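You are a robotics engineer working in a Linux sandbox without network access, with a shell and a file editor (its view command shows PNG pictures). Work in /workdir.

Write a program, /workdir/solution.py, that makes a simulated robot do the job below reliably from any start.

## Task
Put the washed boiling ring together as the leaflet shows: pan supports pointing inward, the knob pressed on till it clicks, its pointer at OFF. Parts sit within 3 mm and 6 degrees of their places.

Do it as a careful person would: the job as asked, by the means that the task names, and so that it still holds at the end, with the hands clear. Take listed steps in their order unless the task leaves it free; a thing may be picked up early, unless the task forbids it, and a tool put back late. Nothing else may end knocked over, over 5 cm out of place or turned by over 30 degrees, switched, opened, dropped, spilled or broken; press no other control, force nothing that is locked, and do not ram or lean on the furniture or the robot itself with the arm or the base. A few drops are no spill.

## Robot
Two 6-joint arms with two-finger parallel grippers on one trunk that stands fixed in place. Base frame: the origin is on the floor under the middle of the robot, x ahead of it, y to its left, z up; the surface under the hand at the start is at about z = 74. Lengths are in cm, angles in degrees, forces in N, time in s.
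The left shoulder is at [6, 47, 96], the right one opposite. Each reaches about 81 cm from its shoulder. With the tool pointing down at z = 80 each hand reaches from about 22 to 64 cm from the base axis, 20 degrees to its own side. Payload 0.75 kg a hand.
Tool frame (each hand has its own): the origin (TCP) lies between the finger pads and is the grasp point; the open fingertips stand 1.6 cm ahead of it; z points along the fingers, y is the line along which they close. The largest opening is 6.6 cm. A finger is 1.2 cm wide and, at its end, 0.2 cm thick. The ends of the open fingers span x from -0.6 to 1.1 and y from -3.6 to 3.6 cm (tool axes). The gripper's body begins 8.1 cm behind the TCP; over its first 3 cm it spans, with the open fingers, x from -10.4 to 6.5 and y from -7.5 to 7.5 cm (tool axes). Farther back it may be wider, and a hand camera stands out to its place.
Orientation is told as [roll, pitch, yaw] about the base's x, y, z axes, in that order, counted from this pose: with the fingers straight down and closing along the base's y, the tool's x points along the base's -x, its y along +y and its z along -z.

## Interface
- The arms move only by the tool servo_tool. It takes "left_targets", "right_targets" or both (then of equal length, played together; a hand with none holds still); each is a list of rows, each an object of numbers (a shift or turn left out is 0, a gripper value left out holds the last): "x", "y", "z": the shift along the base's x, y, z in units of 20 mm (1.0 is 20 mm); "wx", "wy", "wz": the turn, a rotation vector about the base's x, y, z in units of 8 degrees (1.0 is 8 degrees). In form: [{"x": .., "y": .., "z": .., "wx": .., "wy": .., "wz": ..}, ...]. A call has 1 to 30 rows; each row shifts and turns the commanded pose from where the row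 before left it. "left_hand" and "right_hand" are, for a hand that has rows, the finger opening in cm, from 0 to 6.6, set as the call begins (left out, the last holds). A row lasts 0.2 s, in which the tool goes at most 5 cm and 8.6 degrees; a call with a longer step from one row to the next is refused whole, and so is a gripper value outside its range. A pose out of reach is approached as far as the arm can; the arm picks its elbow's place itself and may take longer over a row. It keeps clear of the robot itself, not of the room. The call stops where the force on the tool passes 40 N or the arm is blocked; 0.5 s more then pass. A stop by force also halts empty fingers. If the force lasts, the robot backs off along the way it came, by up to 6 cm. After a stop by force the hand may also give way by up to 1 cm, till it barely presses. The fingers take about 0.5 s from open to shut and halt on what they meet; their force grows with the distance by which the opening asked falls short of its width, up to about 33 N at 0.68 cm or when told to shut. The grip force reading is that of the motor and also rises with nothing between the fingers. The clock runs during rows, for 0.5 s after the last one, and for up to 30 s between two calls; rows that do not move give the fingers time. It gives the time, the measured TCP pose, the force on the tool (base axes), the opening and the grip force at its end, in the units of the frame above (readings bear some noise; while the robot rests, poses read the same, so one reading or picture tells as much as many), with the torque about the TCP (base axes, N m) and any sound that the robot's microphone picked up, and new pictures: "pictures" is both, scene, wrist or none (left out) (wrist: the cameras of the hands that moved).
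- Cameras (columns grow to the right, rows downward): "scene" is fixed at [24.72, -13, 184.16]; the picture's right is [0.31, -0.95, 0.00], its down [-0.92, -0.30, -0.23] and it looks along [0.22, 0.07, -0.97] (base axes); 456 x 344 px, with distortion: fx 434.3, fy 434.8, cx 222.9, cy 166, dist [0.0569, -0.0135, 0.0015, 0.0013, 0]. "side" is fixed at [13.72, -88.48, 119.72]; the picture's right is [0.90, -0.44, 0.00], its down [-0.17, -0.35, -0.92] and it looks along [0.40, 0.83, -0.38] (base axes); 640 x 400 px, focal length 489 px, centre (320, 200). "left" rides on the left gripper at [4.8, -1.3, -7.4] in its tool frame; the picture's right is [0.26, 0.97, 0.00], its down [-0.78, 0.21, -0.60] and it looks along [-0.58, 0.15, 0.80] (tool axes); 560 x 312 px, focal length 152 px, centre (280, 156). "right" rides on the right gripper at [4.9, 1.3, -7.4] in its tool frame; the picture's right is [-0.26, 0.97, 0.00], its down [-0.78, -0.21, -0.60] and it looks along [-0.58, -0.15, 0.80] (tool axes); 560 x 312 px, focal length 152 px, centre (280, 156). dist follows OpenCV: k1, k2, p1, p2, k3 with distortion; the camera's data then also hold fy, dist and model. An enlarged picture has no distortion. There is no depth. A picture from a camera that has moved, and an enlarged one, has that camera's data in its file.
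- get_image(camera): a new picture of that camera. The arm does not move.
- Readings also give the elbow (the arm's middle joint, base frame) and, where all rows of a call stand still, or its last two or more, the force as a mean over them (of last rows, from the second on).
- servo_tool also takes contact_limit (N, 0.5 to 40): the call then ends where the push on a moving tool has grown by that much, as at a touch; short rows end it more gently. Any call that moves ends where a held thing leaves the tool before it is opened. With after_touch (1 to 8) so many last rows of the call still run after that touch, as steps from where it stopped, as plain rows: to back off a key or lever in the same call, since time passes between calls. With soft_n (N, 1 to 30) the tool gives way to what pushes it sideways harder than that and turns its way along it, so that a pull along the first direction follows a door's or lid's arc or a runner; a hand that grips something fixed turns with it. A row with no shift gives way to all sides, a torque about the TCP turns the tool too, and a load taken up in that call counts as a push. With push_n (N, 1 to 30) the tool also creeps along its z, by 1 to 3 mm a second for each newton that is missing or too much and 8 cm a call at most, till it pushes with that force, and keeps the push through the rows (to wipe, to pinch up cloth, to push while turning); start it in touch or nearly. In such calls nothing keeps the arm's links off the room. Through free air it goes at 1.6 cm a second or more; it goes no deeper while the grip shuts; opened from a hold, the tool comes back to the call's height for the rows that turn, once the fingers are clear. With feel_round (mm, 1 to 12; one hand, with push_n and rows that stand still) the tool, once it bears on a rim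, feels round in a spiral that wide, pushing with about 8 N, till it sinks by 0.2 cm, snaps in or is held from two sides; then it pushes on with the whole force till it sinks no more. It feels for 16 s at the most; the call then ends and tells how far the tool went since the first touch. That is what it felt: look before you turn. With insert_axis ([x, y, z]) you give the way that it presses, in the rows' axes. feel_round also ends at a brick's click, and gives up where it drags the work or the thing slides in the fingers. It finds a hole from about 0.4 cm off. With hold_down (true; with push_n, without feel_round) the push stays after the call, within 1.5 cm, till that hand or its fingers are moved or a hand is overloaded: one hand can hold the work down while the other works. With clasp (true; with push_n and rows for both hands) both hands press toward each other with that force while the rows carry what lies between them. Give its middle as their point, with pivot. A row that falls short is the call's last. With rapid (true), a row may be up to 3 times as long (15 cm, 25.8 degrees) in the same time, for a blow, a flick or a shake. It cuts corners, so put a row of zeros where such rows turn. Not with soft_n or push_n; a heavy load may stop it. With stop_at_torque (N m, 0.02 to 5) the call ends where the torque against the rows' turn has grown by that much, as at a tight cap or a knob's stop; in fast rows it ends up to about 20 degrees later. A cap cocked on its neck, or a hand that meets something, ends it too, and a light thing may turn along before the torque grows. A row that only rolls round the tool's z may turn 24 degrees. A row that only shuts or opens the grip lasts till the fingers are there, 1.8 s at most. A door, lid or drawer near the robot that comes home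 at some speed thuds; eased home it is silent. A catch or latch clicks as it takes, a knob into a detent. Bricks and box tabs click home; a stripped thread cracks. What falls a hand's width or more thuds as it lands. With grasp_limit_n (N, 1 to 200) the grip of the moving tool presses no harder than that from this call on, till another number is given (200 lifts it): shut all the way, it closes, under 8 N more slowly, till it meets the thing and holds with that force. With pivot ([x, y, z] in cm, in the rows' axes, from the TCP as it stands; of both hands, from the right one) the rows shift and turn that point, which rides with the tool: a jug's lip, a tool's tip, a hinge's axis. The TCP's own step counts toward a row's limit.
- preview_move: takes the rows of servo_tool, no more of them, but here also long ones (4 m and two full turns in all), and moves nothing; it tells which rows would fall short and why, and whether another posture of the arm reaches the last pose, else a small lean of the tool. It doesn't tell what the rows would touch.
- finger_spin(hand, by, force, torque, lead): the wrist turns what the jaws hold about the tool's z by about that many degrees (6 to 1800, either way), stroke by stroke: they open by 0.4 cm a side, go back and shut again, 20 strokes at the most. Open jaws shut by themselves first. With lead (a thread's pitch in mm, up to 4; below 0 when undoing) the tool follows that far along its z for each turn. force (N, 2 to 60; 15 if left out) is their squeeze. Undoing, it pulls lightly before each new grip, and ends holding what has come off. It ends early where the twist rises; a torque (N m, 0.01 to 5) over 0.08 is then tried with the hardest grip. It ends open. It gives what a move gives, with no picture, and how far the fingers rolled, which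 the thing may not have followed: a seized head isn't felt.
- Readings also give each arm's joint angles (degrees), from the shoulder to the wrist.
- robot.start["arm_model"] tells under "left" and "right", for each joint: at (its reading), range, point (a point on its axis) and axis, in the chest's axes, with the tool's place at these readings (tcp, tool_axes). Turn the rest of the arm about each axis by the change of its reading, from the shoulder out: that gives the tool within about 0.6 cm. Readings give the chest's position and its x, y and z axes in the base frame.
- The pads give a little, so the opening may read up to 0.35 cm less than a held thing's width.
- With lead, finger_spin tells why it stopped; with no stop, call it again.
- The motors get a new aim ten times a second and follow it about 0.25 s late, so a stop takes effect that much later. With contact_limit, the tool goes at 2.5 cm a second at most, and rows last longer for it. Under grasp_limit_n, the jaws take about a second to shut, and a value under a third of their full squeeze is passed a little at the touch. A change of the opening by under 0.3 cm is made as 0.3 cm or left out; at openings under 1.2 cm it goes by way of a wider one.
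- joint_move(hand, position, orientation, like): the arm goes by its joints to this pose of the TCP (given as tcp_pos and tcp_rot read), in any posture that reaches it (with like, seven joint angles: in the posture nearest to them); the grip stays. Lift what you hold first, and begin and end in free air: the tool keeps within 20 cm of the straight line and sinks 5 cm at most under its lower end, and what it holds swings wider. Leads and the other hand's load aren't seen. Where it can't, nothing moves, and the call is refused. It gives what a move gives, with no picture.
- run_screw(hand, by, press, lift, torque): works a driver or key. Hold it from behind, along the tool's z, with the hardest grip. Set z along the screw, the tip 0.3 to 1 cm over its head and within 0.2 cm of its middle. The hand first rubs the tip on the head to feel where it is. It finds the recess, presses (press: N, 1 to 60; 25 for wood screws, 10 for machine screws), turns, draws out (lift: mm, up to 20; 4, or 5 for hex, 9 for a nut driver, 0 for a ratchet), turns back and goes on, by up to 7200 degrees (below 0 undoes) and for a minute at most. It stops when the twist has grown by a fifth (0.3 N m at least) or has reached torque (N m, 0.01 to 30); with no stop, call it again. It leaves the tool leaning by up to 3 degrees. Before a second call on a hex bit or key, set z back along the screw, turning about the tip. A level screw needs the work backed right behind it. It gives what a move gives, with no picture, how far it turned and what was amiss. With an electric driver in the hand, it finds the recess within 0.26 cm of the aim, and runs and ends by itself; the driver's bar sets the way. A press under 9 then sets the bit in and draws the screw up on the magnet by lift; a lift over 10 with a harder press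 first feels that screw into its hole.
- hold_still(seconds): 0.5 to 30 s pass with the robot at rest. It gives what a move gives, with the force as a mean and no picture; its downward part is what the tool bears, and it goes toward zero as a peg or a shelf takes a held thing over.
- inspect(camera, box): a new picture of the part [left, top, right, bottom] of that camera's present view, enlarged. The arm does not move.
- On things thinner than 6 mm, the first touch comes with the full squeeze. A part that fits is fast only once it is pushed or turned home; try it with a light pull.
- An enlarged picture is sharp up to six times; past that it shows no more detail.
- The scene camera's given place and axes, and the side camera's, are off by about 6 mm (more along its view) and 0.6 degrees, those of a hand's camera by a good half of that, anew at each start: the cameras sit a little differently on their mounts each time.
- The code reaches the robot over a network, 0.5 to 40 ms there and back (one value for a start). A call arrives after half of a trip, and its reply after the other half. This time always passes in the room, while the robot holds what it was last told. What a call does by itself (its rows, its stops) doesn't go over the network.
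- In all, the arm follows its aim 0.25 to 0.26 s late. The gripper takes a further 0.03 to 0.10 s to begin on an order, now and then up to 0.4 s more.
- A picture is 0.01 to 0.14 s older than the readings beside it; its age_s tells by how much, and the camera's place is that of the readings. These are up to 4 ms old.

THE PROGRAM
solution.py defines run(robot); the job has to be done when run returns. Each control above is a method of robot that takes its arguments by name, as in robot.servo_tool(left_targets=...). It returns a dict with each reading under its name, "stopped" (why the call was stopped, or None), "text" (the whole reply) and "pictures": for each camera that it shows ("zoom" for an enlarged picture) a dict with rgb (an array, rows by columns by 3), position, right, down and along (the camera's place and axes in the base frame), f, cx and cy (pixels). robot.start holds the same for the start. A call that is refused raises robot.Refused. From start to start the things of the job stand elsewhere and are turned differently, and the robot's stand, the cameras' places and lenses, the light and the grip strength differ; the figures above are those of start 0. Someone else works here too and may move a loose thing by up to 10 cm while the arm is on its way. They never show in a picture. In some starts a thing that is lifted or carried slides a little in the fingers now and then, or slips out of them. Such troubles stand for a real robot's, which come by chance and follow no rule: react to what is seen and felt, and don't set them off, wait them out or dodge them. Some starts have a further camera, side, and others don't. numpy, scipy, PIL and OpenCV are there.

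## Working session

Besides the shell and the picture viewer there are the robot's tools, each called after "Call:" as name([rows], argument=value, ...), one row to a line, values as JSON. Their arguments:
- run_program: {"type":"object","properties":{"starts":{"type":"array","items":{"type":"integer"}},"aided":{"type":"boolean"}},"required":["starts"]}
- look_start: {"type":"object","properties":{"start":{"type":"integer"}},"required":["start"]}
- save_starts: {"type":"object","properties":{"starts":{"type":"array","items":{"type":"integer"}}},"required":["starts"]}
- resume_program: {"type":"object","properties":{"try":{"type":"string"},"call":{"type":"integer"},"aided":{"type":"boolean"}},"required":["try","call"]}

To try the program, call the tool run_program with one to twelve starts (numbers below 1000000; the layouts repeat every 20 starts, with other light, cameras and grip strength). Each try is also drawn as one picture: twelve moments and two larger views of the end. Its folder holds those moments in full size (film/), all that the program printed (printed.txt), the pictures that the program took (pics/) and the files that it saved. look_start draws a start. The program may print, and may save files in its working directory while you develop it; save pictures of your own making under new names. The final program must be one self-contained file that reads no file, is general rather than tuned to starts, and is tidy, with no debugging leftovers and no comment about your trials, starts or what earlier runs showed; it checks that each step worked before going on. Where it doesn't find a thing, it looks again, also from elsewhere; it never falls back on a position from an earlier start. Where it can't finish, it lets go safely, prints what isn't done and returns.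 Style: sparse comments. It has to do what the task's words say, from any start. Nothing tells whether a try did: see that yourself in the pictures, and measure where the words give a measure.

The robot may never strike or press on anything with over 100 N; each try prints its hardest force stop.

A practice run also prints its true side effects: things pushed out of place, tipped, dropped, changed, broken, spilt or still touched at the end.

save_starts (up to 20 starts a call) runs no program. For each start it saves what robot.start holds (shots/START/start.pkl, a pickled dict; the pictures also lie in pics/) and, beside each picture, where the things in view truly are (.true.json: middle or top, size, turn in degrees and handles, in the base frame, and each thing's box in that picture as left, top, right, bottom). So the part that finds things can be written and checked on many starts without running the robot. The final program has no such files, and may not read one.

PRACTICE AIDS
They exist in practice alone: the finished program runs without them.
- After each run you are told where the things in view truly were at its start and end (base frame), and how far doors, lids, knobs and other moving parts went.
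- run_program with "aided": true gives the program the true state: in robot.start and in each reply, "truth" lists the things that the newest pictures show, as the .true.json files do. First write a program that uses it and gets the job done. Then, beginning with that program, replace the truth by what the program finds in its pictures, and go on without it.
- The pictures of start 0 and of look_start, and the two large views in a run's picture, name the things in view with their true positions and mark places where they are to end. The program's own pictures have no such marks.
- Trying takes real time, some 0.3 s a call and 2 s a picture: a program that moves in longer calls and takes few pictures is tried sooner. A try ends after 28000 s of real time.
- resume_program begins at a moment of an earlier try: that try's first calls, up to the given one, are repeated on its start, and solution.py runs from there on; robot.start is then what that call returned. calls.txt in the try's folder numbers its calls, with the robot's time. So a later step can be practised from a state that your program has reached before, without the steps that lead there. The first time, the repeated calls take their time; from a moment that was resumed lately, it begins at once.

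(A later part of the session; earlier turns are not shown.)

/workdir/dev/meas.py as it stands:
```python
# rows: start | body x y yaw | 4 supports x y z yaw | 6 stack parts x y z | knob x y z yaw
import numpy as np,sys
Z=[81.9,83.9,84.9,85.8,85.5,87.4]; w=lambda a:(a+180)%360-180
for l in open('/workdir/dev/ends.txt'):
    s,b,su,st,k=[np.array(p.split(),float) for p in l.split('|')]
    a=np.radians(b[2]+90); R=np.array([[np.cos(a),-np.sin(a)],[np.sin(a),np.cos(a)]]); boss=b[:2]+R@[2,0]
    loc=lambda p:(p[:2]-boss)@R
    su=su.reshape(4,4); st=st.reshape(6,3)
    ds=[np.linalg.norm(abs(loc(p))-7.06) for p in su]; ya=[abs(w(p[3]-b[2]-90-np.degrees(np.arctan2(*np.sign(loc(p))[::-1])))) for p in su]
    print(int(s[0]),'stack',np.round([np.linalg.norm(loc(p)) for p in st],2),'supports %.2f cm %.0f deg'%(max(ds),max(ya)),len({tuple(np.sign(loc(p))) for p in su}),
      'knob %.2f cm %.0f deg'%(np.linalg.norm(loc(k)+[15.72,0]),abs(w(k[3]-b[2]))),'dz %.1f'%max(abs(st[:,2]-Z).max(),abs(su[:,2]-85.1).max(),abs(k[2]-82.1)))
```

```bash
cd /workdir; sed -n 1500,1810p solution.py
```

```text
        self.parts.append(part)
        if kind is self.undone()[0] and kind is not KNOB:
            for seat in self.free_seats(kind):
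                if alike(part, Part(kind, self.body.pose @ seat), .7, 7):
                    with suppress(Trouble):
                        self.check(arm, part, seat)
        return True

    def search(self, survey, kind):
        """Examines the likeliest places: near where such a part was lost, else upright among the other parts."""
        known = [p for p in self.parts if p.sure]
        lost = [p for p in self.parts if p.kind is kind and not p.sure]

        def away(T, place):
            return norm(apply(T, kind.middle) - apply(place, kind.middle))

        def promise(guess):
            score, T = guess
            return score - min(away(T, p.pose) for p in lost or known) / 80 - .25 * (not lost and tilt_of(T) > 10)

        guesses = [T for score, T in sorted(survey.anyhow(kind, known, self.limit), key=promise)[::-1] if score > .6]
        for _ in range(2 + self.missing().count(kind)):
            if guesses and kind in self.missing():
                found = self.examine(kind, [T for T in guesses if away(T, guesses[0]) < 7][:24])
                guesses = [T for T in guesses if away(T, self.parts[-1].pose if found else guesses[0]) > 4]

    def recheck(self, survey):
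        """Searches anew for parts that have left their seats: the supports, and the stack from its top down."""
        for part in [p for kind in (SUPPORT, *STACK[::-1]) for p in self.seated() if p.kind is kind]:
            if not self.missing() and survey.misses(part, [p for p in self.parts if p.sure]):
                part.sure, part.seat = False, None
                self.search(survey, part.kind)
            elif part.kind in STACK:
                return

    def survey(self):
        """Finds the body and the loose parts, looking from elsewhere while any is missing."""
        for survey, fixed in self.views():
            if fixed or self.body is None:
                self.find_body(survey, fixed)
            if self.body is None:
                continue
            if self.area is None:
                self.parts += survey.parts(ORDER, self.body)
                plan = np.vstack([corners(p)[:, :2] for p in self.parts])
                self.area, self.limit = ConvexHull(plan).equations, plan[:, 0].max() + 4
            elif fixed:
                for part in self.parts:
                    if part.sure and part.seat is None:
                        part.sure = survey.confirms(part, [p for p in self.parts if p.sure])
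            for kind in dict.fromkeys(self.missing()):
                self.search(survey, kind)
            if fixed:
                self.recheck(survey)
            if not self.missing():
                break
        self.parts = [p for p in self.parts if p.sure]
        if self.body is None:
            raise Trouble('the body of the boiling ring is not to be seen')

    # ---- moving

    def travel(self, arm, goal, gap=None):
        """Goes up, then across to a place above the goal, high enough to clear everything."""
        others, table = [p for p in self.parts if p is not arm.load], self.table()
        path = low_route(arm, goal, others, self.body.pose, self.area) if arm.load else None
        if path is not None:
            arm.line(forward(arm.hand, path[0])[0] @ TIPS, 1.)
            return arm.follow(path[1:], 1.5)

        def balls(tips):
            load = [moved(arm.load.kind.balls, tips @ arm.held)] if arm.load else []
            return np.concatenate([arm_balls(arm.hand, tips, wide) for wide in (1, OPEN)] + load, -2)

        def lowest(tips):
            return (balls(tips) @ [0, 0, 1, -1]).min() - table

        def raised(tips, level, *limits):
            return in_reach(arm.hand, pose(max(0, level - lowest(tips)) * UP) @ tips, 1.5, *limits)

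        def clear(tips):
            return clearance(balls(tips), others).min() > 3 and lowest(tips) > 10

        ends = []
        for level in np.arange(11.6, 32, 1.5):
            start = raised(arm.tips(), level, arm.weight(), arm.strength)
            ends.append(raised(goal, level))
            a, b = arm.solve(start), arm.solve(ends[-1])
            path = np.linspace(a, b, int(abs(b - a).max() / DEG / 3) + 2)
            if clear(np.array([forward(arm.hand, q)[0] @ TIPS for q in path])):
                break
        if norm(change(arm.tips(), start)) > .3:
            arm.line(start, 1.5 if arm.load else 2.)
        arm.follow(path[1:], 2. if arm.load else 4., gap)
        end = next(filter(clear, ends), ends[-1])
        if norm((arm.tips() - end)[:3, 3]) > 1.2:
            arm.line(end)
        if norm((arm.tips() - end)[:2, 3]) > 3:
            raise Trouble(f'the {arm.hand} hand did not get to where it was sent')

    def park(self, arm):
        goal = pose([20, 50 * SIDE[arm.hand], 106], TOOL_DOWN)
        if norm(change(arm.tips(), goal)) > 6:
            self.travel(arm, goal)

    def take_turn(self, hand):
        """The arm of this hand, once the other is out of its way."""
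        for arm in self.arms.values():
            if arm.hand != hand:
                self.park(arm)
        return self.arms[hand]

    def take(self, arm, part, move):
        """Picks the part up; false if it lies too far from where the move was planned for."""
        grip, planned = move.grip, Part(part.kind, part.pose)
        askew = not part.kind.is_round and not np.allclose(move.turn, ALONE)
        arm.wide = OPEN if askew else grip.gap

        def goal():
            return part.pose @ move.turn @ grip.tips

        self.travel(arm, lookout(goal()) @ BACK, arm.wide)
        self.see_part(arm, part, spread([.7, .7, .15], .5, 5) if part.level else spread(.4, 2.5))
        if alike(planned, part, 1.5, 8):
            self.travel(arm, goal() @ BACK)
            arm.line(goal() @ BACK)
            self.see_part(arm, part, spread([.25, .25, .2], .8 if part.level else 1.5, 2))
        if not alike(planned, part, 1.8, 10):
            return False
        arm.line(goal() @ pose([0, 0, -1.8]), 1.)
        arm.settle(goal() @ pose([0, 0, -1.8]), within=(.15, .3), tries=3)
        arm.line(pose(.15 * UP) @ goal(), .7)
        arm.settle(goal(), within=(.12, .12), tries=4)
        if norm((arm.tips() - goal())[:3, 3]) > .6:
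            raise Trouble(f'the fingers did not get to the {part.kind.name}')
        arm.grip(0)
        if not grip.width - .4 < arm.gap() < grip.width + .3 or arm.empty():
            arm.grip(arm.wide)
            raise Trouble(f'the fingers did not shut on the {part.kind.name}')
        arm.load, arm.source = part, part.pose @ move.turn
        arm.held = inv(arm.tips()) @ arm.source
        arm.held[1, 3] -= apply(arm.held, grip.tips[:3, 3])[1]
        self.lift(arm)
        self.see_load(arm, arm.look(corners(part, arm.tips() @ arm.held)), fresh=True)
        return True

    def lift(self, arm):
        """Lifts the load; one that is too heavy at this reach is first slid nearer, where there is room."""
        kind, tips = arm.load.kind, arm.tips()
        if arm.burden() > arm.strength:
            near = in_reach(arm.hand, tips, weight=kind.weight, limit=arm.strength - .4)
            there = Part(kind, near @ inv(tips) @ arm.source)
            if all(gap_between(there, p) > .5 for p in self.parts if p is not arm.load):
                arm.line(pose(.5 * UP) @ near, .5, touching=True)
                arm.source = there.pose
        arm.line(pose(3 * UP) @ arm.tips(), .7)

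    def put_on(self, arm, seat, grip):
        """Lowers the load into its seat, feeling for the way in where it catches; false once it has left the grip."""
        kind = arm.load.kind
        guide = [p.seat for p in self.seated() if p.kind is GUIDES.get(kind)]
        aim = pose([*guide[0][:2, 3], 0]) @ seat if guide else seat

        def tips(height):
            return goal @ pose((height - kind.seat) * UP) @ inv(arm.held)

        def offset():
            return (inv(goal) @ arm.tips() @ arm.held)[:3, 3] + kind.seat * UP

        goal = self.body.pose @ aim
        self.travel(arm, tips(kind.entry + 2))
        goal = self.sight(arm, aim)
        for attempt in range(5):
            if arm.slid(grip, 2):
                return False
            arm.line(tips(kind.entry + 1.2), 1.5)
            goal = self.sight(arm, aim)
            arm.settle(tips(kind.entry), arm.held[:3, 3], .5, (.1, .25), 4)
            goal = self.sight(arm, aim)
            if not arm.settle(tips(kind.entry), arm.held[:3, 3], .45, (.05, .28)) and attempt < 2:
                continue
            arm.heard, held, end = '', arm.held, max(kind.let_go(arm.held), kind.seat)
            level = end if kind.ledge else max(end - .1, kind.entry - .8)
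            arm.dip(arm.held[:3, 3], goal[2, 3] - kind.seat + level, .6 if kind.ledge else .9)
            if end + .1 < offset()[2] < kind.entry - .3 and not kind.ledge:
                arm.line(tips(end - .2), .4, touching=True)
            if kind is KNOB and offset()[2] < end + .5:
                arm.push_home()
            goal = self.sight(arm, aim)
            # Feeling round shifts what lies loose under a guide, and turns a support in the fingers.
            if offset()[2] > end + .3 and not kind.ledge and (attempt > 1 or not (guide or kind is SUPPORT)):
                arm.feel()
                self.cov[12:, 12:] += np.diag(np.array([.15, .15, 0, .5 * DEG]) ** 2)
                if kind is KNOB and offset()[2] < end + .5:
                    arm.push_home()
                goal = self.sight(arm, aim)
            centred = end < kind.entry - .4 or norm(offset()[:2]) < .12 + .03 * attempt
            # A fingertip between the load and its guide must not be opened there.
            wedged = kind.ledge and offset()[2] < kind.let_go(arm.held) - .2
            if arm.clicked() if kind is KNOB else centred and not wedged and offset()[2] < end + .3:
                return True
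            # A support that has caught on the socket's rim tips toward where the room is.
            lean = (inv(held) @ arm.held)[:2, 2]
            if kind is SUPPORT and norm(lean) > .8 * DEG and norm(offset()[:2]) < .3:
                aim = aim @ pose([*.2 * lean / norm(lean), 0])
        raise Trouble(f'the {kind.name} does not go into its seat')

    def lay_down(self, arm, place):
        def miss():
            return (arm.tips() @ arm.held - place)[:3, 3]

        if norm(miss() * [2, 2, 1]) > 3 or norm(change(place, arm.tips() @ arm.held)[3:]) > 15 * DEG:
            above = pose(2 * UP) @ place @ inv(arm.held)
            self.travel(arm, above)
            arm.line(above)
            with suppress(Trouble):
                self.see_load(arm, arm.look(corners(arm.load, arm.tips() @ arm.held)))
            arm.settle(place @ inv(arm.held), arm.held[:3, 3], .7, (.3, .3), 3)
        if norm(miss()) > 3.5:
            raise Trouble(f'the {arm.load.kind.name} did not get to where it was to be laid')
        with suppress(Trouble):
            arm.dip(arm.held[:3, 3], place[2, 3] - .2)
        arm.load.pose, arm.load.level = pose([*miss()[:2], 0]) @ place, True
        arm.load.sure &= tilt_of(place) < 8
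        arm.release()

    def free_seats(self, kind):
        if kind is SUPPORT:
            free = [S for S in SOCKETS if all(norm((p.seat - S)[:3, 3]) > 2 for p in self.seated())]
            return [S for S in free if S[0, 3] > 0] or free
        return [pose(STEM + kind.seat * UP, yaw=90) if kind is KNOB else pose(kind.seat * UP)]

    def move_one(self, kind):
        """Brings a part of this kind to its seat, or to a stop on the way."""
        seats = [self.body.pose @ S for S in self.free_seats(kind)]
        planners = [Planner(p, seats, self.parts, self.body.pose, self.area)
                    for p in self.parts if p.kind is kind and p.seat is None]
        if not planners:
            raise Trouble(f'the {kind.name} is not to be seen')
        move = best_move(planners)
        part, arm, body = move.planner.part, self.take_turn(move.hand), self.body.pose
        try:
            if not self.take(arm, part, move):
                return
            for _ in range(3):
                if arm.slid(move.grip):
                    move = best_move([move.planner], arm.hold())
                if not move.final:
                    return self.lay_down(arm, pose((self.body.pose - body)[2, 3] * UP) @ move.end)
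                seat = inv(body) @ move.end
                if self.put_on(arm, seat, move.grip):
                    arm.release()
                    return self.check(arm, part, seat)
            raise Trouble(f'the {kind.name} keeps sliding in the fingers')
        except Trouble:
            part.sure = False
            raise
        finally:
            if part.seat is None and move.final:
                part.failed.append((move.hand, move.grip))

    def recover(self):
        """Lays down what a hand still holds, and draws the hands back."""
        for arm in self.arms.values():
            if arm.load and not arm.empty():
                place = arm.source
                if norm((arm.tips() @ arm.held - place)[:2, 3]) > 1.5:
                    place = Planner(arm.load, [], self.parts, self.body.pose, self.area).refuge(arm.hold(), place)
                self.lay_down(arm, place)
            elif arm.load:
                arm.load.pose = arm.tips() @ arm.held
            arm.load = None
            back = arm.tips() @ BACK
            if back[2, 3] < self.table() + 22 and clearance(arm_balls(arm.hand, back, OPEN), [STAND]) > 1:
                arm.line(back, .8)

    def assemble(self):
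        setbacks, sure = 0, False
        while setbacks < 10:
            before = len(self.undone())
            try:
                if not sure or not self.undone():
                    self.recover()
                    self.survey()
                    setbacks += 3 * bool(self.missing())
                if not self.undone():
                    break
                self.move_one(self.undone()[0])
                sure = all(p.sure for p in self.parts)
            except (Trouble, self.robot.Refused) as trouble:
                print(f'Looking again: {trouble}.')
                sure = False
            setbacks = 0 if len(self.undone()) < before else setbacks + 1
        with suppress(Trouble, self.robot.Refused):
            self.recover()
            for arm in self.arms.values():
                self.park(arm)


def run(robot):
    job = Job(robot)
    job.assemble()
    if job.undone():
        print('Not put on:', ', '.join(kind.name for kind in job.undone()))
    else:
        print('The boiling ring is put together.')
```

Call:
run_program(starts=[213,214,215,216,217,218], aided=false)

```text
start 213: the program ran to its end; ended at 1109 s after 730 calls; force stops 0; side effects: none; picture: runs/054_start213/film.png
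truly, at the start (base frame, cm): boiling ring body middle [49.1, 2.4, 78.5], turned -93.0 degrees; pan support middle [34.9, -30.6, 78.1], turned -82.0 degrees; pan support middle [41.0, -31.0, 78.1], turned -66.0 degrees; pan support middle [49.3, -31.5, 78.1], turned -109.0 degrees; pan support middle [56.4, -32.7, 78.1], turned -97.0 degrees; drip dish middle [36.9, 34.2, 74.9], turned 134.0 degrees; burner head middle [59.6, 25.1, 76.5], turned -76.0 degrees; large flame crown middle [35.6, -19.5, 75.1], turned -92.0 degrees; burner cover ring middle [63.1, -20.2, 74.4], turned -102.0 degrees; small flame crown middle [57.4, 38.3, 75.7], turned -1.0 degrees; burner cap middle [71.0, 29.4, 74.8], turned -156.0 degrees; gas knob middle [46.0, -19.5, 75.1], turned -94.0 degrees
truly, at the end (base frame, cm): boiling ring body middle [49.1, 2.4, 78.5], turned -93.0 degrees; pan support middle [44.5, 9.7, 85.1], turned 134.0 degrees; pan support middle [43.7, -4.4, 85.1], turned -138.0 degrees; pan support middle [57.8, -5.0, 85.1], turned -48.0 degrees; pan support middle [58.6, 9.0, 85.1], turned 43.0 degrees; drip dish middle [51.2, 2.3, 81.9], turned 7.0 degrees; burner head middle [51.2, 2.3, 83.9], turned -58.0 degrees; large flame crown middle [51.2, 2.2, 84.9], turned -13.0 degrees; burner cover ring middle [51.1, 2.2, 85.8], turned -78.0 degrees; small flame crown middle [51.2, 2.2, 85.5], turned -87.0 degrees; burner cap middle [51.3, 2.2, 87.4], turned 172.0 degrees; gas knob middle [35.5, 3.1, 82.1], turned -92.0 degrees
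The boiling ring is put together.

start 214: the program ran to its end; ended at 1006 s after 668 calls; force stops 0; side effects: none; picture: runs/054_start214/film.png
truly, at the start (base frame, cm): boiling ring body middle [45.1, 1.4, 78.5], turned -93.0 degrees; pan support middle [34.7, -30.3, 78.1], turned -95.0 degrees; pan support middle [44.0, -28.7, 78.1], turned -86.0 degrees; pan support middle [49.2, -32.9, 78.1], turned -85.0 degrees; pan support middle [66.8, -18.1, 78.1], turned -103.0 degrees; drip dish middle [35.1, 34.6, 74.9], turned 168.0 degrees; burner head middle [61.4, 23.5, 76.5], turned -101.0 degrees; large flame crown middle [35.7, -19.8, 75.1], turned -90.0 degrees; burner cover ring middle [57.4, -20.7, 74.4], turned -92.0 degrees; small flame crown middle [65.0, 37.7, 75.7], turned 14.0 degrees; burner cap middle [56.5, 38.6, 74.8], turned 144.0 degrees; gas knob middle [46.6, -18.1, 75.1], turned 47.0 degrees
truly, at the end (base frame, cm): boiling ring body middle [45.1, 1.4, 78.5], turned -93.0 degrees; pan support middle [54.7, 7.9, 85.1], turned 42.0 degrees; pan support middle [40.6, 8.7, 85.1], turned 131.0 degrees; pan support middle [39.7, -5.3, 85.1], turned -139.0 degrees; pan support middle [53.8, -6.1, 85.1], turned -48.0 degrees; drip dish middle [47.2, 1.3, 81.9], turned 56.0 degrees; burner head middle [47.2, 1.4, 83.9], turned -121.0 degrees; large flame crown middle [47.2, 1.5, 84.9], turned -22.0 degrees; burner cover ring middle [47.3, 1.3, 85.8], turned -112.0 degrees; small flame crown middle [47.2, 1.3, 85.5], turned -21.0 degrees; burner cap middle [47.3, 1.3, 87.4], turned 141.0 degrees; gas knob middle [31.5, 2.2, 82.1], turned -93.0 degrees
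The boiling ring is put together.

start 215: the program ran to its end; ended at 1194 s after 789 calls; force stops 0; side effects: none; picture: runs/054_start215/film.png
truly, at the start (base frame, cm): boiling ring body middle [51.4, -7.9, 78.5], turned -90.0 degrees; pan support middle [30.7, -41.1, 78.1], turned -88.0 degrees; pan support middle [43.4, -37.5, 78.1], turned -92.0 degrees; pan support middle [50.4, -41.8, 78.1], turned -86.0 degrees; pan support middle [68.5, -36.2, 78.1], turned -117.0 degrees; drip dish middle [35.8, 16.0, 74.9], turned -89.0 degrees; burner head middle [56.7, 13.4, 76.5], turned -79.0 degrees; large flame crown middle [34.9, -28.7, 75.1], turned -89.0 degrees; burner cover ring middle [55.5, -29.2, 74.4], turned -86.0 degrees; small flame crown middle [53.9, 27.8, 75.7], turned 174.0 degrees; burner cap middle [63.8, 25.8, 74.8], turned 122.0 degrees; gas knob middle [44.9, -26.0, 75.1], turned 116.0 degrees
truly, at the end (base frame, cm): boiling ring body middle [51.4, -7.9, 78.5], turned -90.0 degrees; pan support middle [60.4, -0.8, 85.1], turned 45.0 degrees; pan support middle [46.3, -14.9, 85.1], turned -135.0 degrees; pan support middle [46.4, -0.9, 85.1], turned 135.0 degrees; pan support middle [60.4, -15.0, 85.1], turned -45.0 degrees; drip dish middle [53.5, -7.9, 81.9], turned -131.0 degrees; burner head middle [53.4, -7.9, 83.9], turned -48.0 degrees; large flame crown middle [53.4, -7.8, 84.9], turned -28.0 degrees; burner cover ring middle [53.4, -7.8, 85.8], turned -146.0 degrees; small flame crown middle [53.4, -7.8, 85.5], turned 175.0 degrees; burner cap middle [53.3, -7.8, 87.4], turned 132.0 degrees; gas knob middle [37.7, -7.9, 82.1], turned -89.0 degrees
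The boiling ring is put together.

start 216: the program ran to its end; ended at 1369 s after 884 calls; force stops 0; side effects: none; picture: runs/054_start216/film.png
truly, at the start (base frame, cm): boiling ring body middle [51.3, 12.2, 78.5], turned -87.0 degrees; pan support middle [37.4, -22.3, 78.1], turned -95.0 degrees; pan support middle [45.7, -21.8, 78.1], turned -84.0 degrees; pan support middle [52.3, -20.8, 78.1], turned -103.0 degrees; pan support middle [70.5, -20.3, 78.1], turned -81.0 degrees; drip dish middle [40.6, 39.9, 74.9], turned -15.0 degrees; burner head middle [58.2, 34.7, 76.5], turned -98.0 degrees; large flame crown middle [36.9, -10.4, 75.1], turned -92.0 degrees; burner cover ring middle [61.5, -10.0, 74.4], turned -90.0 degrees; small flame crown middle [56.4, 45.9, 75.7], turned -179.0 degrees; burner cap middle [75.2, 45.3, 74.8], turned -88.0 degrees; gas knob middle [48.8, -6.7, 75.1], turned -50.0 degrees
truly, at the end (base frame, cm): boiling ring body middle [51.3, 12.2, 78.5], turned -87.0 degrees; pan support middle [59.9, 19.7, 85.1], turned 48.0 degrees; pan support middle [46.6, 4.8, 85.1], turned -132.0 degrees; pan support middle [60.7, 5.6, 85.1], turned -42.0 degrees; pan support middle [45.9, 19.0, 85.1], turned 138.0 degrees; drip dish middle [53.4, 12.2, 81.9], turned -120.0 degrees; burner head middle [53.3, 12.2, 83.9], turned -125.0 degrees; large flame crown middle [53.3, 12.1, 84.9], turned -47.0 degrees; burner cover ring middle [53.4, 12.2, 85.8], turned -20.0 degrees; small flame crown middle [53.3, 12.3, 85.5], turned 145.0 degrees; burner cap middle [53.3, 12.3, 87.4], turned -155.0 degrees; gas knob middle [37.6, 11.5, 82.1], turned -87.0 degrees
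Looking again: the left arm stopped: stopped in row 7 (left hand): the held thing left the tool; the commanded pose is now the measured one.
The boiling ring is put together.

start 217: the program ran to its end; ended at 1191 s after 765 calls; force stops 0; side effects: none; picture: runs/054_start217/film.png
truly, at the start (base frame, cm): boiling ring body middle [47.9, 2.4, 78.5], turned -91.0 degrees; pan support middle [34.1, -31.1, 78.1], turned -67.0 degrees; pan support middle [41.4, -32.0, 78.1], turned -92.0 degrees; pan support middle [52.5, -30.4, 78.1], turned -98.0 degrees; pan support middle [60.3, -31.2, 78.1], turned -77.0 degrees; drip dish middle [33.7, 31.4, 74.9], turned 111.0 degrees; burner head middle [54.3, 24.1, 76.5], turned -90.0 degrees; large flame crown middle [37.7, -18.3, 75.1], turned -87.0 degrees; burner cover ring middle [59.1, -18.7, 74.4], turned 177.0 degrees; small flame crown middle [50.5, 34.3, 75.7], turned 28.0 degrees; burner cap middle [65.2, 21.9, 74.8], turned 176.0 degrees; gas knob middle [49.1, -18.8, 75.1], turned -47.0 degrees
truly, at the end (base frame, cm): boiling ring body middle [47.9, 2.4, 78.5], turned -91.0 degrees; pan support middle [57.1, 9.2, 85.1], turned 46.0 degrees; pan support middle [42.7, -4.5, 85.1], turned -136.0 degrees; pan support middle [56.9, -4.8, 85.1], turned -46.0 degrees; pan support middle [43.0, 9.6, 85.1], turned 134.0 degrees; drip dish middle [50.1, 2.4, 81.9], turned -3.0 degrees; burner head middle [50.0, 2.3, 83.9], turned -67.0 degrees; large flame crown middle [50.1, 2.3, 84.9], turned 175.0 degrees; burner cover ring middle [50.0, 2.3, 85.8], turned -166.0 degrees; small flame crown middle [50.0, 2.3, 85.5], turned 59.0 degrees; burner cap middle [50.1, 2.2, 87.4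], turned 165.0 degrees; gas knob middle [34.2, 2.6, 82.1], turned -90.0 degrees
The boiling ring is put together.

start 218: the program ran to its end; ended at 1208 s after 790 calls; force stops 0; side effects: none; picture: runs/054_start218/film.png
truly, at the start (base frame, cm): boiling ring body middle [45.5, 15.5, 78.5], turned -90.0 degrees; pan support middle [27.6, -12.9, 78.1], turned -84.0 degrees; pan support middle [37.2, -16.0, 78.1], turned -96.0 degrees; pan support middle [49.6, -16.5, 78.1], turned -98.0 degrees; pan support middle [65.0, -4.7, 78.1], turned -90.0 degrees; drip dish middle [39.3, 40.4, 74.9], turned -90.0 degrees; burner head middle [55.6, 38.5, 76.5], turned -80.0 degrees; large flame crown middle [35.7, -4.8, 75.1], turned -90.0 degrees; burner cover ring middle [56.5, -5.0, 74.4], turned -90.0 degrees; small flame crown middle [67.1, 39.6, 75.7], turned 108.0 degrees; burner cap middle [60.8, 54.0, 74.8], turned -66.0 degrees; gas knob middle [45.8, -3.5, 75.1], turned -143.0 degrees
truly, at the end (base frame, cm): boiling ring body middle [45.5, 15.5, 78.5], turned -90.0 degrees; pan support middle [54.5, 8.5, 85.1], turned -45.0 degrees; pan support middle [54.4, 22.6, 85.1], turned 45.0 degrees; pan support middle [40.4, 8.5, 85.1], turned -134.0 degrees; pan support middle [40.4, 22.6, 85.1], turned 135.0 degrees; drip dish middle [47.5, 15.4, 81.9], turned -83.0 degrees; burner head middle [47.5, 15.5, 83.9], turned -119.0 degrees; large flame crown middle [47.7, 15.6, 84.9], turned -29.0 degrees; burner cover ring middle [47.6, 15.5, 85.8], turned -72.0 degrees; small flame crown middle [47.5, 15.6, 85.5], turned 79.0 degrees; burner cap middle [47.5, 15.6, 87.4], turned -105.0 degrees; gas knob middle [31.8, 15.5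, 82.1], turned -90.0 degrees
Looking again: the burner head is not where it was.
Looking again: the right arm stopped: stopped in row 7 (right hand): the held thing left the tool; the commanded pose is now the measured one.
The boiling ring is put together.
```

```bash
cd /workdir; cat >> dev/ends.txt <<'EOF'
213|49.1 2.4 -93|44.5 9.7 85.1 134 43.7 -4.4 85.1 -138 57.8 -5.0 85.1 -48 58.6 9.0 85.1 43|51.2 2.3 81.9 51.2 2.3 83.9 51.2 2.2 84.9 51.1 2.2 85.8 51.2 2.2 85.5 51.3 2.2 87.4|35.5 3.1 82.1 -92
214|45.1 1.4 -93|54.7 7.9 85.1 42 40.6 8.7 85.1 131 39.7 -5.3 85.1 -139 53.8 -6.1 85.1 -48|47.2 1.3 81.9 47.2 1.4 83.9 47.2 1.5 84.9 47.3 1.3 85.8 47.2 1.3 85.5 47.3 1.3 87.4|31.5 2.2 82.1 -93
215|51.4 -7.9 -90|60.4 -0.8 85.1 45 46.3 -14.9 85.1 -135 46.4 -0.9 85.1 135 60.4 -15.0 85.1 -45|53.5 -7.9 81.9 53.4 -7.9 83.9 53.4 -7.8 84.9 53.4 -7.8 85.8 53.4 -7.8 85.5 53.3 -7.8 87.4|37.7 -7.9 82.1 -89
216|51.3 12.2 -87|59.9 19.7 85.1 48 46.6 4.8 85.1 -132 60.7 5.6 85.1 -42 45.9 19.0 85.1 138|53.4 12.2 81.9 53.3 12.2 83.9 53.3 12.1 84.9 53.4 12.2 85.8 53.3 12.3 85.5 53.3 12.3 87.4|37.6 11.5 82.1 -87
217|47.9 2.4 -91|57.1 9.2 85.1 46 42.7 -4.5 85.1 -136 56.9 -4.8 85.1 -46 43.0 9.6 85.1 134|50.1 2.4 81.9 50.0 2.3 83.9 50.1 2.3 84.9 50.0 2.3 85.8 50.0 2.3 85.5 50.1 2.2 87.4|34.2 2.6 82.1 -90
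218|45.5 15.5 -90|54.5 8.5 85.1 -45 54.4 22.6 85.1 45 40.4 8.5 85.1 -134 40.4 22.6 85.1 135|47.5 15.4 81.9 47.5 15.5 83.9 47.7 15.6 84.9 47.6 15.5 85.8 47.5 15.6 85.5 47.5 15.6 87.4|31.8 15.5 82.1 -90
EOF
python dev/meas.py | tail -6; cp solution.py dev/solution_v7.py; cp -r src dev/src_v7; for s in 213 214 215 216 217 218; do echo $s; grep -c . runs/054_start$s/calls.txt; done; ls runs/054_start216; head -5 runs/054_start216/calls.txt | cut -c1-300
```

```text
213 stack [0.1  0.1  0.14 0.1  0.14 0.22] supports 0.13 cm 2 deg 4 knob 0.10 cm 1 deg dz 0.0
214 stack [0.1  0.15 0.23 0.2  0.1  0.2 ] supports 0.20 cm 1 deg 4 knob 0.13 cm 0 deg dz 0.0
215 stack [0.1  0.   0.1  0.1  0.1  0.14] supports 0.08 cm 0 deg 4 knob 0.02 cm 1 deg dz 0.0
216 stack [0.15 0.1  0.2  0.15 0.01 0.01] supports 0.09 cm 0 deg 4 knob 0.02 cm 0 deg dz 0.0
217 stack [0.2  0.12 0.21 0.12 0.12 0.26] supports 0.10 cm 2 deg 4 knob 0.04 cm 1 deg dz 0.0
218 stack [0.1  0.   0.22 0.1  0.1  0.1 ] supports 0.16 cm 1 deg 4 knob 0.02 cm 0 deg dz 0.0
213
730
214
668
215
789
216
884
217
765
218
790
calls.txt
film
film.png
pics
printed.txt
solution.py
1 0.1 s get_image
2 0.1 s get_image
3 3.4 s servo_tool
4 10.0 s servo_tool
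5 10.0 s get_image
```

View /workdir/runs/054_start216/film.png

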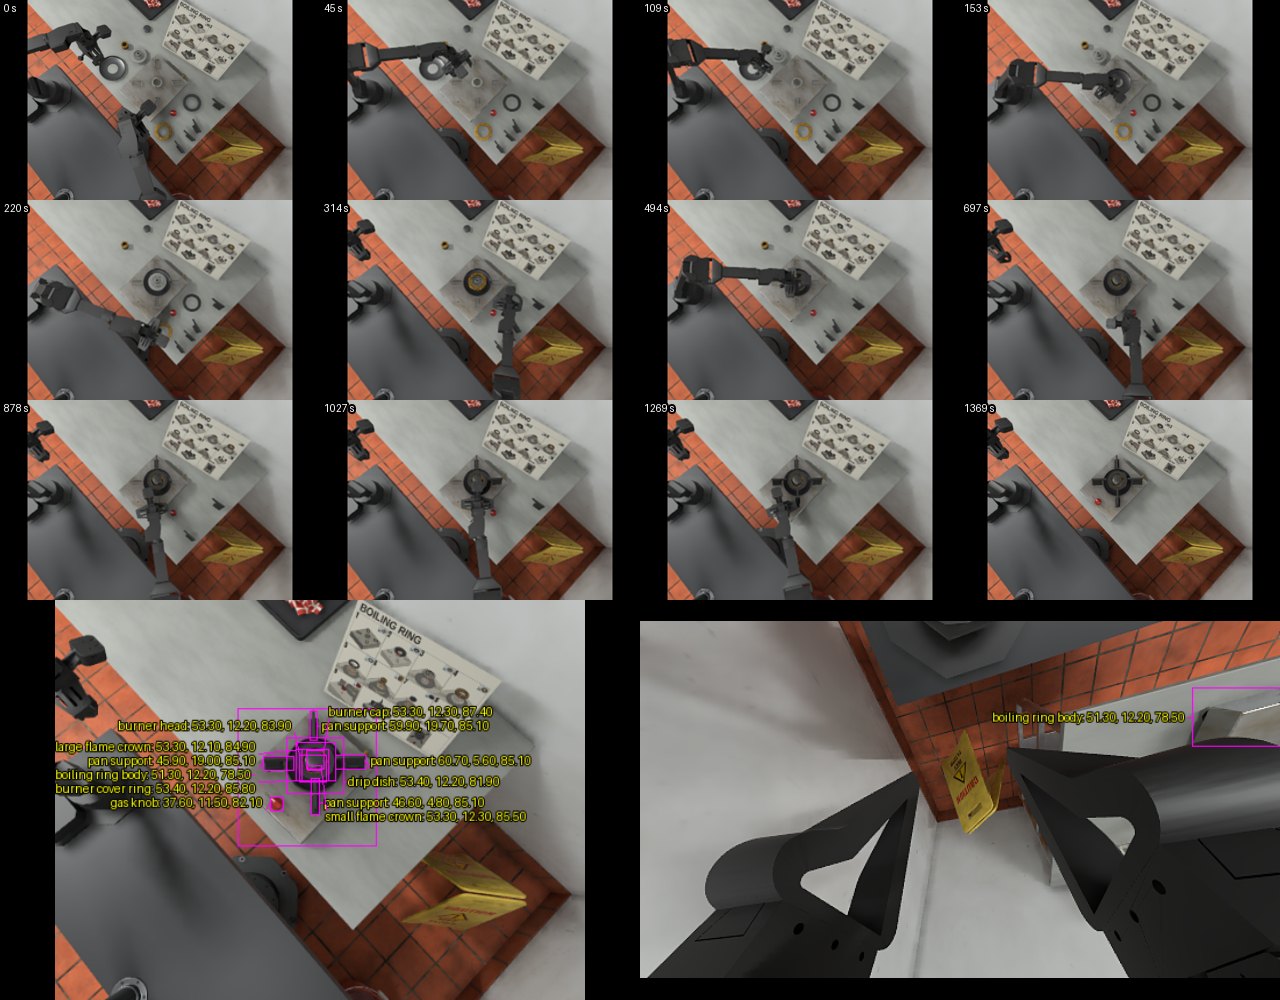

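Call:
run_program(starts=[219,230,221,222,229,232], aided=false)

```text
start 219: the program ran to its end; ended at 1171 s after 761 calls; force stops 0; side effects: none; picture: runs/055_start219/film.png
truly, at the start (base frame, cm): boiling ring body middle [46.9, -8.7, 78.5], turned -92.0 degrees; pan support middle [34.7, -41.0, 78.1], turned -116.0 degrees; pan support middle [42.6, -41.7, 78.1], turned -95.0 degrees; pan support middle [46.8, -36.9, 78.1], turned -89.0 degrees; pan support middle [70.2, -35.5, 78.1], turned -117.0 degrees; drip dish middle [37.0, 19.0, 74.9], turned -167.0 degrees; burner head middle [54.2, 14.3, 76.5], turned -90.0 degrees; large flame crown middle [37.8, -29.7, 75.1], turned -91.0 degrees; burner cover ring middle [58.2, -34.5, 74.4], turned -126.0 degrees; small flame crown middle [66.1, 23.7, 75.7], turned 172.0 degrees; burner cap middle [64.1, 9.4, 74.8], turned 175.0 degrees; gas knob middle [46.6, -25.8, 75.1], turned -178.0 degrees
truly, at the end (base frame, cm): boiling ring body middle [46.9, -8.7, 78.5], turned -92.0 degrees; pan support middle [55.7, -16.0, 85.1], turned -47.0 degrees; pan support middle [41.6, -15.6, 85.1], turned -137.0 degrees; pan support middle [56.2, -2.0, 85.1], turned 43.0 degrees; pan support middle [42.2, -1.5, 85.1], turned 133.0 degrees; drip dish middle [49.0, -8.8, 81.9], turned -64.0 degrees; burner head middle [48.9, -8.8, 83.9], turned -48.0 degrees; large flame crown middle [48.9, -8.9, 84.9], turned 15.0 degrees; burner cover ring middle [48.9, -8.9, 85.8], turned -116.0 degrees; small flame crown middle [48.9, -8.9, 85.5], turned 176.0 degrees; burner cap middle [48.9, -8.9, 87.4], turned 174.0 degrees; gas knob middle [33.2, -8.2, 82.1], turned -92.0 degrees
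Looking again: the knob is not where it was.
The boiling ring is put together.

start 230: the program ran to its end; ended at 1163 s after 796 calls; force stops 0; side effects: none; picture: runs/055_start230/film.png
truly, at the start (base frame, cm): boiling ring body middle [47.1, 6.4, 78.5], turned -88.0 degrees; pan support middle [34.3, -25.9, 78.1], turned -99.0 degrees; pan support middle [41.1, -26.6, 78.1], turned -72.0 degrees; pan support middle [49.0, -26.4, 78.1], turned -74.0 degrees; pan support middle [57.5, -26.0, 78.1], turned -119.0 degrees; drip dish middle [38.1, 33.9, 74.9], turned -4.0 degrees; burner head middle [55.6, 27.1, 76.5], turned -91.0 degrees; large flame crown middle [35.7, -14.8, 75.1], turned -90.0 degrees; burner cover ring middle [59.1, -14.8, 74.4], turned -92.0 degrees; small flame crown middle [54.8, 39.3, 75.7], turned 125.0 degrees; burner cap middle [63.8, 39.0, 74.8], turned 4.0 degrees; gas knob middle [47.1, -18.0, 75.1], turned -100.0 degrees
truly, at the end (base frame, cm): boiling ring body middle [47.1, 6.4, 78.5], turned -88.0 degrees; pan support middle [56.5, -0.3, 85.1], turned -44.0 degrees; pan support middle [41.8, 13.2, 85.1], turned 137.0 degrees; pan support middle [55.8, 13.8, 85.1], turned 47.0 degrees; pan support middle [42.4, -0.8, 85.1], turned -133.0 degrees; drip dish middle [49.2, 6.5, 81.9], turned 47.0 degrees; burner head middle [49.1, 6.5, 83.9], turned -101.0 degrees; large flame crown middle [49.1, 6.4, 84.9], turned -37.0 degrees; burner cover ring middle [49.1, 6.4, 85.8], turned -49.0 degrees; small flame crown middle [49.1, 6.6, 85.5], turned 86.0 degrees; burner cap middle [49.2, 6.6, 87.4], turned -34.0 degrees; gas knob middle [33.4, 5.9, 82.1], turned -88.0 degrees
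The boiling ring is put together.

start 221: the program ran to its end; ended at 1172 s after 797 calls; force stops 0; side effects: none; picture: runs/055_start221/film.png
truly, at the start (base frame, cm): boiling ring body middle [47.4, 10.6, 78.5], turned -89.0 degrees; pan support middle [33.5, -20.6, 78.1], turned -104.0 degrees; pan support middle [39.9, -20.7, 78.1], turned -80.0 degrees; pan support middle [47.6, -19.4, 78.1], turned -102.0 degrees; pan support middle [65.4, -12.6, 78.1], turned -70.0 degrees; drip dish middle [34.3, 38.8, 74.9], turned 122.0 degrees; burner head middle [54.2, 33.8, 76.5], turned -93.0 degrees; large flame crown middle [35.7, -9.8, 75.1], turned -90.0 degrees; burner cover ring middle [56.5, -10.0, 74.4], turned -90.0 degrees; small flame crown middle [58.1, 45.3, 75.7], turned 67.0 degrees; burner cap middle [68.9, 32.9, 74.8], turned -126.0 degrees; gas knob middle [45.0, -8.8, 75.1], turned -71.0 degrees
truly, at the end (base frame, cm): boiling ring body middle [47.4, 10.6, 78.5], turned -89.0 degrees; pan support middle [56.5, 3.7, 85.1], turned -44.0 degrees; pan support middle [42.5, 3.5, 85.1], turned -134.0 degrees; pan support middle [56.3, 17.7, 85.1], turned 46.0 degrees; pan support middle [42.1, 17.6, 85.1], turned 136.0 degrees; drip dish middle [49.5, 10.6, 81.9], turned 22.0 degrees; burner head middle [49.4, 10.6, 83.9], turned -104.0 degrees; large flame crown middle [49.3, 10.5, 84.9], turned -37.0 degrees; burner cover ring middle [49.3, 10.6, 85.8], turned -132.0 degrees; small flame crown middle [49.4, 10.5, 85.5], turned 28.0 degrees; burner cap middle [49.5, 10.5, 87.4], turned -155.0 degrees; gas knob middle [33.7, 10.3, 82.1], turned -89.0 degrees
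Looking again: the pan support does not sit in its seat.
The boiling ring is put together.

start 222: the program ran to its end; ended at 1280 s after 804 calls; force stops 0; side effects: none; picture: runs/055_start222/film.png
truly, at the start (base frame, cm): boiling ring body middle [50.1, 1.6, 78.5], turned -93.0 degrees; pan support middle [28.1, -31.9, 78.1], turned -96.0 degrees; pan support middle [37.6, -31.3, 78.1], turned -86.0 degrees; pan support middle [46.4, -31.7, 78.1], turned -114.0 degrees; pan support middle [63.9, -31.0, 78.1], turned -116.0 degrees; drip dish middle [33.9, 26.8, 74.9], turned -170.0 degrees; burner head middle [63.6, 24.0, 76.5], turned -177.0 degrees; large flame crown middle [35.4, -20.1, 75.1], turned -89.0 degrees; burner cover ring middle [56.5, -20.0, 74.4], turned -90.0 degrees; small flame crown middle [53.9, 35.1, 75.7], turned -153.0 degrees; burner cap middle [67.8, 35.6, 74.8], turned 140.0 degrees; gas knob middle [44.5, -17.1, 75.1], turned -90.0 degrees
truly, at the end (base frame, cm): boiling ring body middle [50.1, 1.6, 78.5], turned -93.0 degrees; pan support middle [45.5, 9.0, 85.1], turned 133.0 degrees; pan support middle [44.7, -5.2, 85.1], turned -138.0 degrees; pan support middle [59.5, 8.1, 85.1], turned 43.0 degrees; pan support middle [58.7, -5.9, 85.1], turned -48.0 degrees; drip dish middle [52.2, 1.5, 81.9], turned -79.0 degrees; burner head middle [52.2, 1.5, 83.9], turned -180.0 degrees; large flame crown middle [52.2, 1.5, 84.9], turned -9.0 degrees; burner cover ring middle [52.1, 1.6, 85.8], turned -12.0 degrees; small flame crown middle [52.2, 1.4, 85.5], turned 122.0 degrees; burner cap middle [52.2, 1.4, 87.4], turned 126.0 degrees; gas knob middle [36.4, 2.4, 82.1], turned -93.0 degrees
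Looking again: the right arm stopped: stopped in row 5 (right hand): the held thing left the tool; the commanded pose is now the measured one.
Looking again: the right arm stopped: stopped in row 10 (right hand): the held thing left the tool; the commanded pose is now the measured one.
The boiling ring is put together.

start 229: the program ran to its end; ended at 1183 s after 811 calls; force stops 0; side effects: none; picture: runs/055_start229/film.png
truly, at the start (base frame, cm): boiling ring body middle [48.9, 11.4, 78.5], turned -94.0 degrees; pan support middle [33.3, -21.7, 78.1], turned -84.0 degrees; pan support middle [43.7, -21.1, 78.1], turned -80.0 degrees; pan support middle [50.4, -21.4, 78.1], turned -104.0 degrees; pan support middle [65.2, -19.8, 78.1], turned -98.0 degrees; drip dish middle [34.4, 44.1, 74.9], turned 170.0 degrees; burner head middle [53.9, 33.2, 76.5], turned -4.0 degrees; large flame crown middle [35.7, -9.8, 75.1], turned -90.0 degrees; burner cover ring middle [56.5, -10.0, 74.4], turned -90.0 degrees; small flame crown middle [54.3, 45.0, 75.7], turned -150.0 degrees; burner cap middle [68.3, 48.1, 74.8], turned -33.0 degrees; gas knob middle [45.2, -10.9, 75.1], turned -75.0 degrees
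truly, at the end (base frame, cm): boiling ring body middle [48.9, 11.4, 78.5], turned -94.0 degrees; pan support middle [58.5, 17.8, 85.1], turned 41.0 degrees; pan support middle [43.4, 4.7, 85.1], turned -139.0 degrees; pan support middle [57.4, 3.7, 85.1], turned -50.0 degrees; pan support middle [44.5, 18.8, 85.1], turned 131.0 degrees; drip dish middle [51.0, 11.2, 81.9], turned 62.0 degrees; burner head middle [50.9, 11.2, 83.9], turned -19.0 degrees; large flame crown middle [50.8, 11.1, 84.9], turned -124.0 degrees; burner cover ring middle [50.9, 11.2, 85.8], turned -60.0 degrees; small flame crown middle [50.8, 11.2, 85.5], turned 156.0 degrees; burner cap middle [50.8, 11.2, 87.4], turned -78.0 degrees; gas knob middle [35.2, 12.4, 82.1], turned -94.0 degrees
The boiling ring is put together.

start 232: the program ran to its end; ended at 1112 s after 747 calls; force stops 0; side effects: none; picture: runs/055_start232/film.png
truly, at the start (base frame, cm): boiling ring body middle [46.5, 21.5, 78.5], turned -90.0 degrees; pan support middle [30.5, -12.0, 78.1], turned -91.0 degrees; pan support middle [34.7, -12.5, 78.1], turned -92.0 degrees; pan support middle [45.8, -12.1, 78.1], turned -100.0 degrees; pan support middle [70.2, -6.9, 78.1], turned -84.0 degrees; drip dish middle [38.4, 54.9, 74.9], turned -89.0 degrees; burner head middle [55.3, 43.3, 76.5], turned -102.0 degrees; large flame crown middle [32.4, 1.0, 75.1], turned -93.0 degrees; burner cover ring middle [60.9, -2.6, 74.4], turned -87.0 degrees; small flame crown middle [40.5, 40.6, 75.7], turned 45.0 degrees; burner cap middle [67.9, 52.9, 74.8], turned -110.0 degrees; gas knob middle [48.5, 2.0, 75.1], turned -116.0 degrees
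truly, at the end (base frame, cm): boiling ring body middle [46.5, 21.5, 78.5], turned -90.0 degrees; pan support middle [55.6, 14.5, 85.1], turned -45.0 degrees; pan support middle [55.6, 28.6, 85.1], turned 45.0 degrees; pan support middle [41.5, 14.4, 85.1], turned -135.0 degrees; pan support middle [41.4, 28.6, 85.1], turned 134.0 degrees; drip dish middle [48.5, 21.4, 81.9], turned -95.0 degrees; burner head middle [48.5, 21.4, 83.9], turned -133.0 degrees; large flame crown middle [48.4, 21.4, 84.9], turned -93.0 degrees; burner cover ring middle [48.3, 21.5, 85.8], turned -81.0 degrees; small flame crown middle [48.4, 21.4, 85.5], turned 126.0 degrees; burner cap middle [48.4, 21.4, 87.4], turned -139.0 degrees; gas knob middle [32.8, 21.5, 82.1], turned -89.0 degrees
The boiling ring is put together.
```

```bash
cd /workdir; cat >> dev/ends.txt <<'EOF'
219|46.9 -8.7 -92|55.7 -16.0 85.1 -47 41.6 -15.6 85.1 -137 56.2 -2.0 85.1 43 42.2 -1.5 85.1 133|49.0 -8.8 81.9 48.9 -8.8 83.9 48.9 -8.9 84.9 48.9 -8.9 85.8 48.9 -8.9 85.5 48.9 -8.9 87.4|33.2 -8.2 82.1 -92
230|47.1 6.4 -88|56.5 -0.3 85.1 -44 41.8 13.2 85.1 137 55.8 13.8 85.1 47 42.4 -0.8 85.1 -133|49.2 6.5 81.9 49.1 6.5 83.9 49.1 6.4 84.9 49.1 6.4 85.8 49.1 6.6 85.5 49.2 6.6 87.4|33.4 5.9 82.1 -88
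221|47.4 10.6 -89|56.5 3.7 85.1 -44 42.5 3.5 85.1 -134 56.3 17.7 85.1 46 42.1 17.6 85.1 136|49.5 10.6 81.9 49.4 10.6 83.9 49.3 10.5 84.9 49.3 10.6 85.8 49.4 10.5 85.5 49.5 10.5 87.4|33.7 10.3 82.1 -89
222|50.1 1.6 -93|45.5 9.0 85.1 133 44.7 -5.2 85.1 -138 59.5 8.1 85.1 43 58.7 -5.9 85.1 -48|52.2 1.5 81.9 52.2 1.5 83.9 52.2 1.5 84.9 52.1 1.6 85.8 52.2 1.4 85.5 52.2 1.4 87.4|36.4 2.4 82.1 -93
229|48.9 11.4 -94|58.5 17.8 85.1 41 43.4 4.7 85.1 -139 57.4 3.7 85.1 -50 44.5 18.8 85.1 131|51.0 11.2 81.9 50.9 11.2 83.9 50.8 11.1 84.9 50.9 11.2 85.8 50.8 11.2 85.5 50.8 11.2 87.4|35.2 12.4 82.1 -94
232|46.5 21.5 -90|55.6 14.5 85.1 -45 55.6 28.6 85.1 45 41.5 14.4 85.1 -135 41.4 28.6 85.1 134|48.5 21.4 81.9 48.5 21.4 83.9 48.4 21.4 84.9 48.3 21.5 85.8 48.4 21.4 85.5 48.4 21.4 87.4|32.8 21.5 82.1 -89
EOF
python dev/meas.py | tail -12; cmp solution.py runs/055_start232/solution.py && echo same; grep -n "open(\|np.load\|pickle\|imread\|imwrite\|truth" solution.py; grep -n "#" solution.py | grep -v "# ----"
```

```text
213 stack [0.1  0.1  0.14 0.1  0.14 0.22] supports 0.13 cm 2 deg 4 knob 0.10 cm 1 deg dz 0.0
214 stack [0.1  0.15 0.23 0.2  0.1  0.2 ] supports 0.20 cm 1 deg 4 knob 0.13 cm 0 deg dz 0.0
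215 stack [0.1  0.   0.1  0.1  0.1  0.14] supports 0.08 cm 0 deg 4 knob 0.02 cm 1 deg dz 0.0
216 stack [0.15 0.1  0.2  0.15 0.01 0.01] supports 0.09 cm 0 deg 4 knob 0.02 cm 0 deg dz 0.0
217 stack [0.2  0.12 0.21 0.12 0.12 0.26] supports 0.10 cm 2 deg 4 knob 0.04 cm 1 deg dz 0.0
218 stack [0.1  0.   0.22 0.1  0.1  0.1 ] supports 0.16 cm 1 deg 4 knob 0.02 cm 0 deg dz 0.0
219 stack [0.11 0.03 0.13 0.13 0.13 0.13] supports 0.12 cm 0 deg 4 knob 0.02 cm 0 deg dz 0.0
230 stack [0.11 0.03 0.07 0.07 0.13 0.16] supports 0.12 cm 1 deg 4 knob 0.02 cm 0 deg dz 0.0
221 stack [0.11 0.03 0.17 0.11 0.13 0.17] supports 0.12 cm 0 deg 4 knob 0.06 cm 0 deg dz 0.0
222 stack [0.1  0.1  0.1  0.1  0.14 0.14] supports 0.12 cm 1 deg 4 knob 0.08 cm 0 deg dz 0.0
229 stack [0.12 0.06 0.19 0.06 0.11 0.11] supports 0.16 cm 1 deg 4 knob 0.04 cm 0 deg dz 0.0
232 stack [0.1  0.1  0.14 0.2  0.14 0.14] supports 0.07 cm 1 deg 4 knob 0.02 cm 1 deg dz 0.0
same
195:# The body's frame has its origin on the deck under the burner, x away from the knob, z up.
196:# A part's frame has its origin under its middle; x is where a nose or a pointer points.
287:        # From over the nose the hand's camera can't see the foot.
726:            # A row that falls short leaves the robot's own aim behind this one.
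821:# A support that is out of reach square on is pinched askew; the closing fingers turn it straight.
1689:            # Feeling round shifts what lies loose under a guide, and turns a support in the fingers.
1697:            # A fingertip between the load and its guide must not be opened there.
1701:            # A support that has caught on the socket's rim tips toward where the room is.
```

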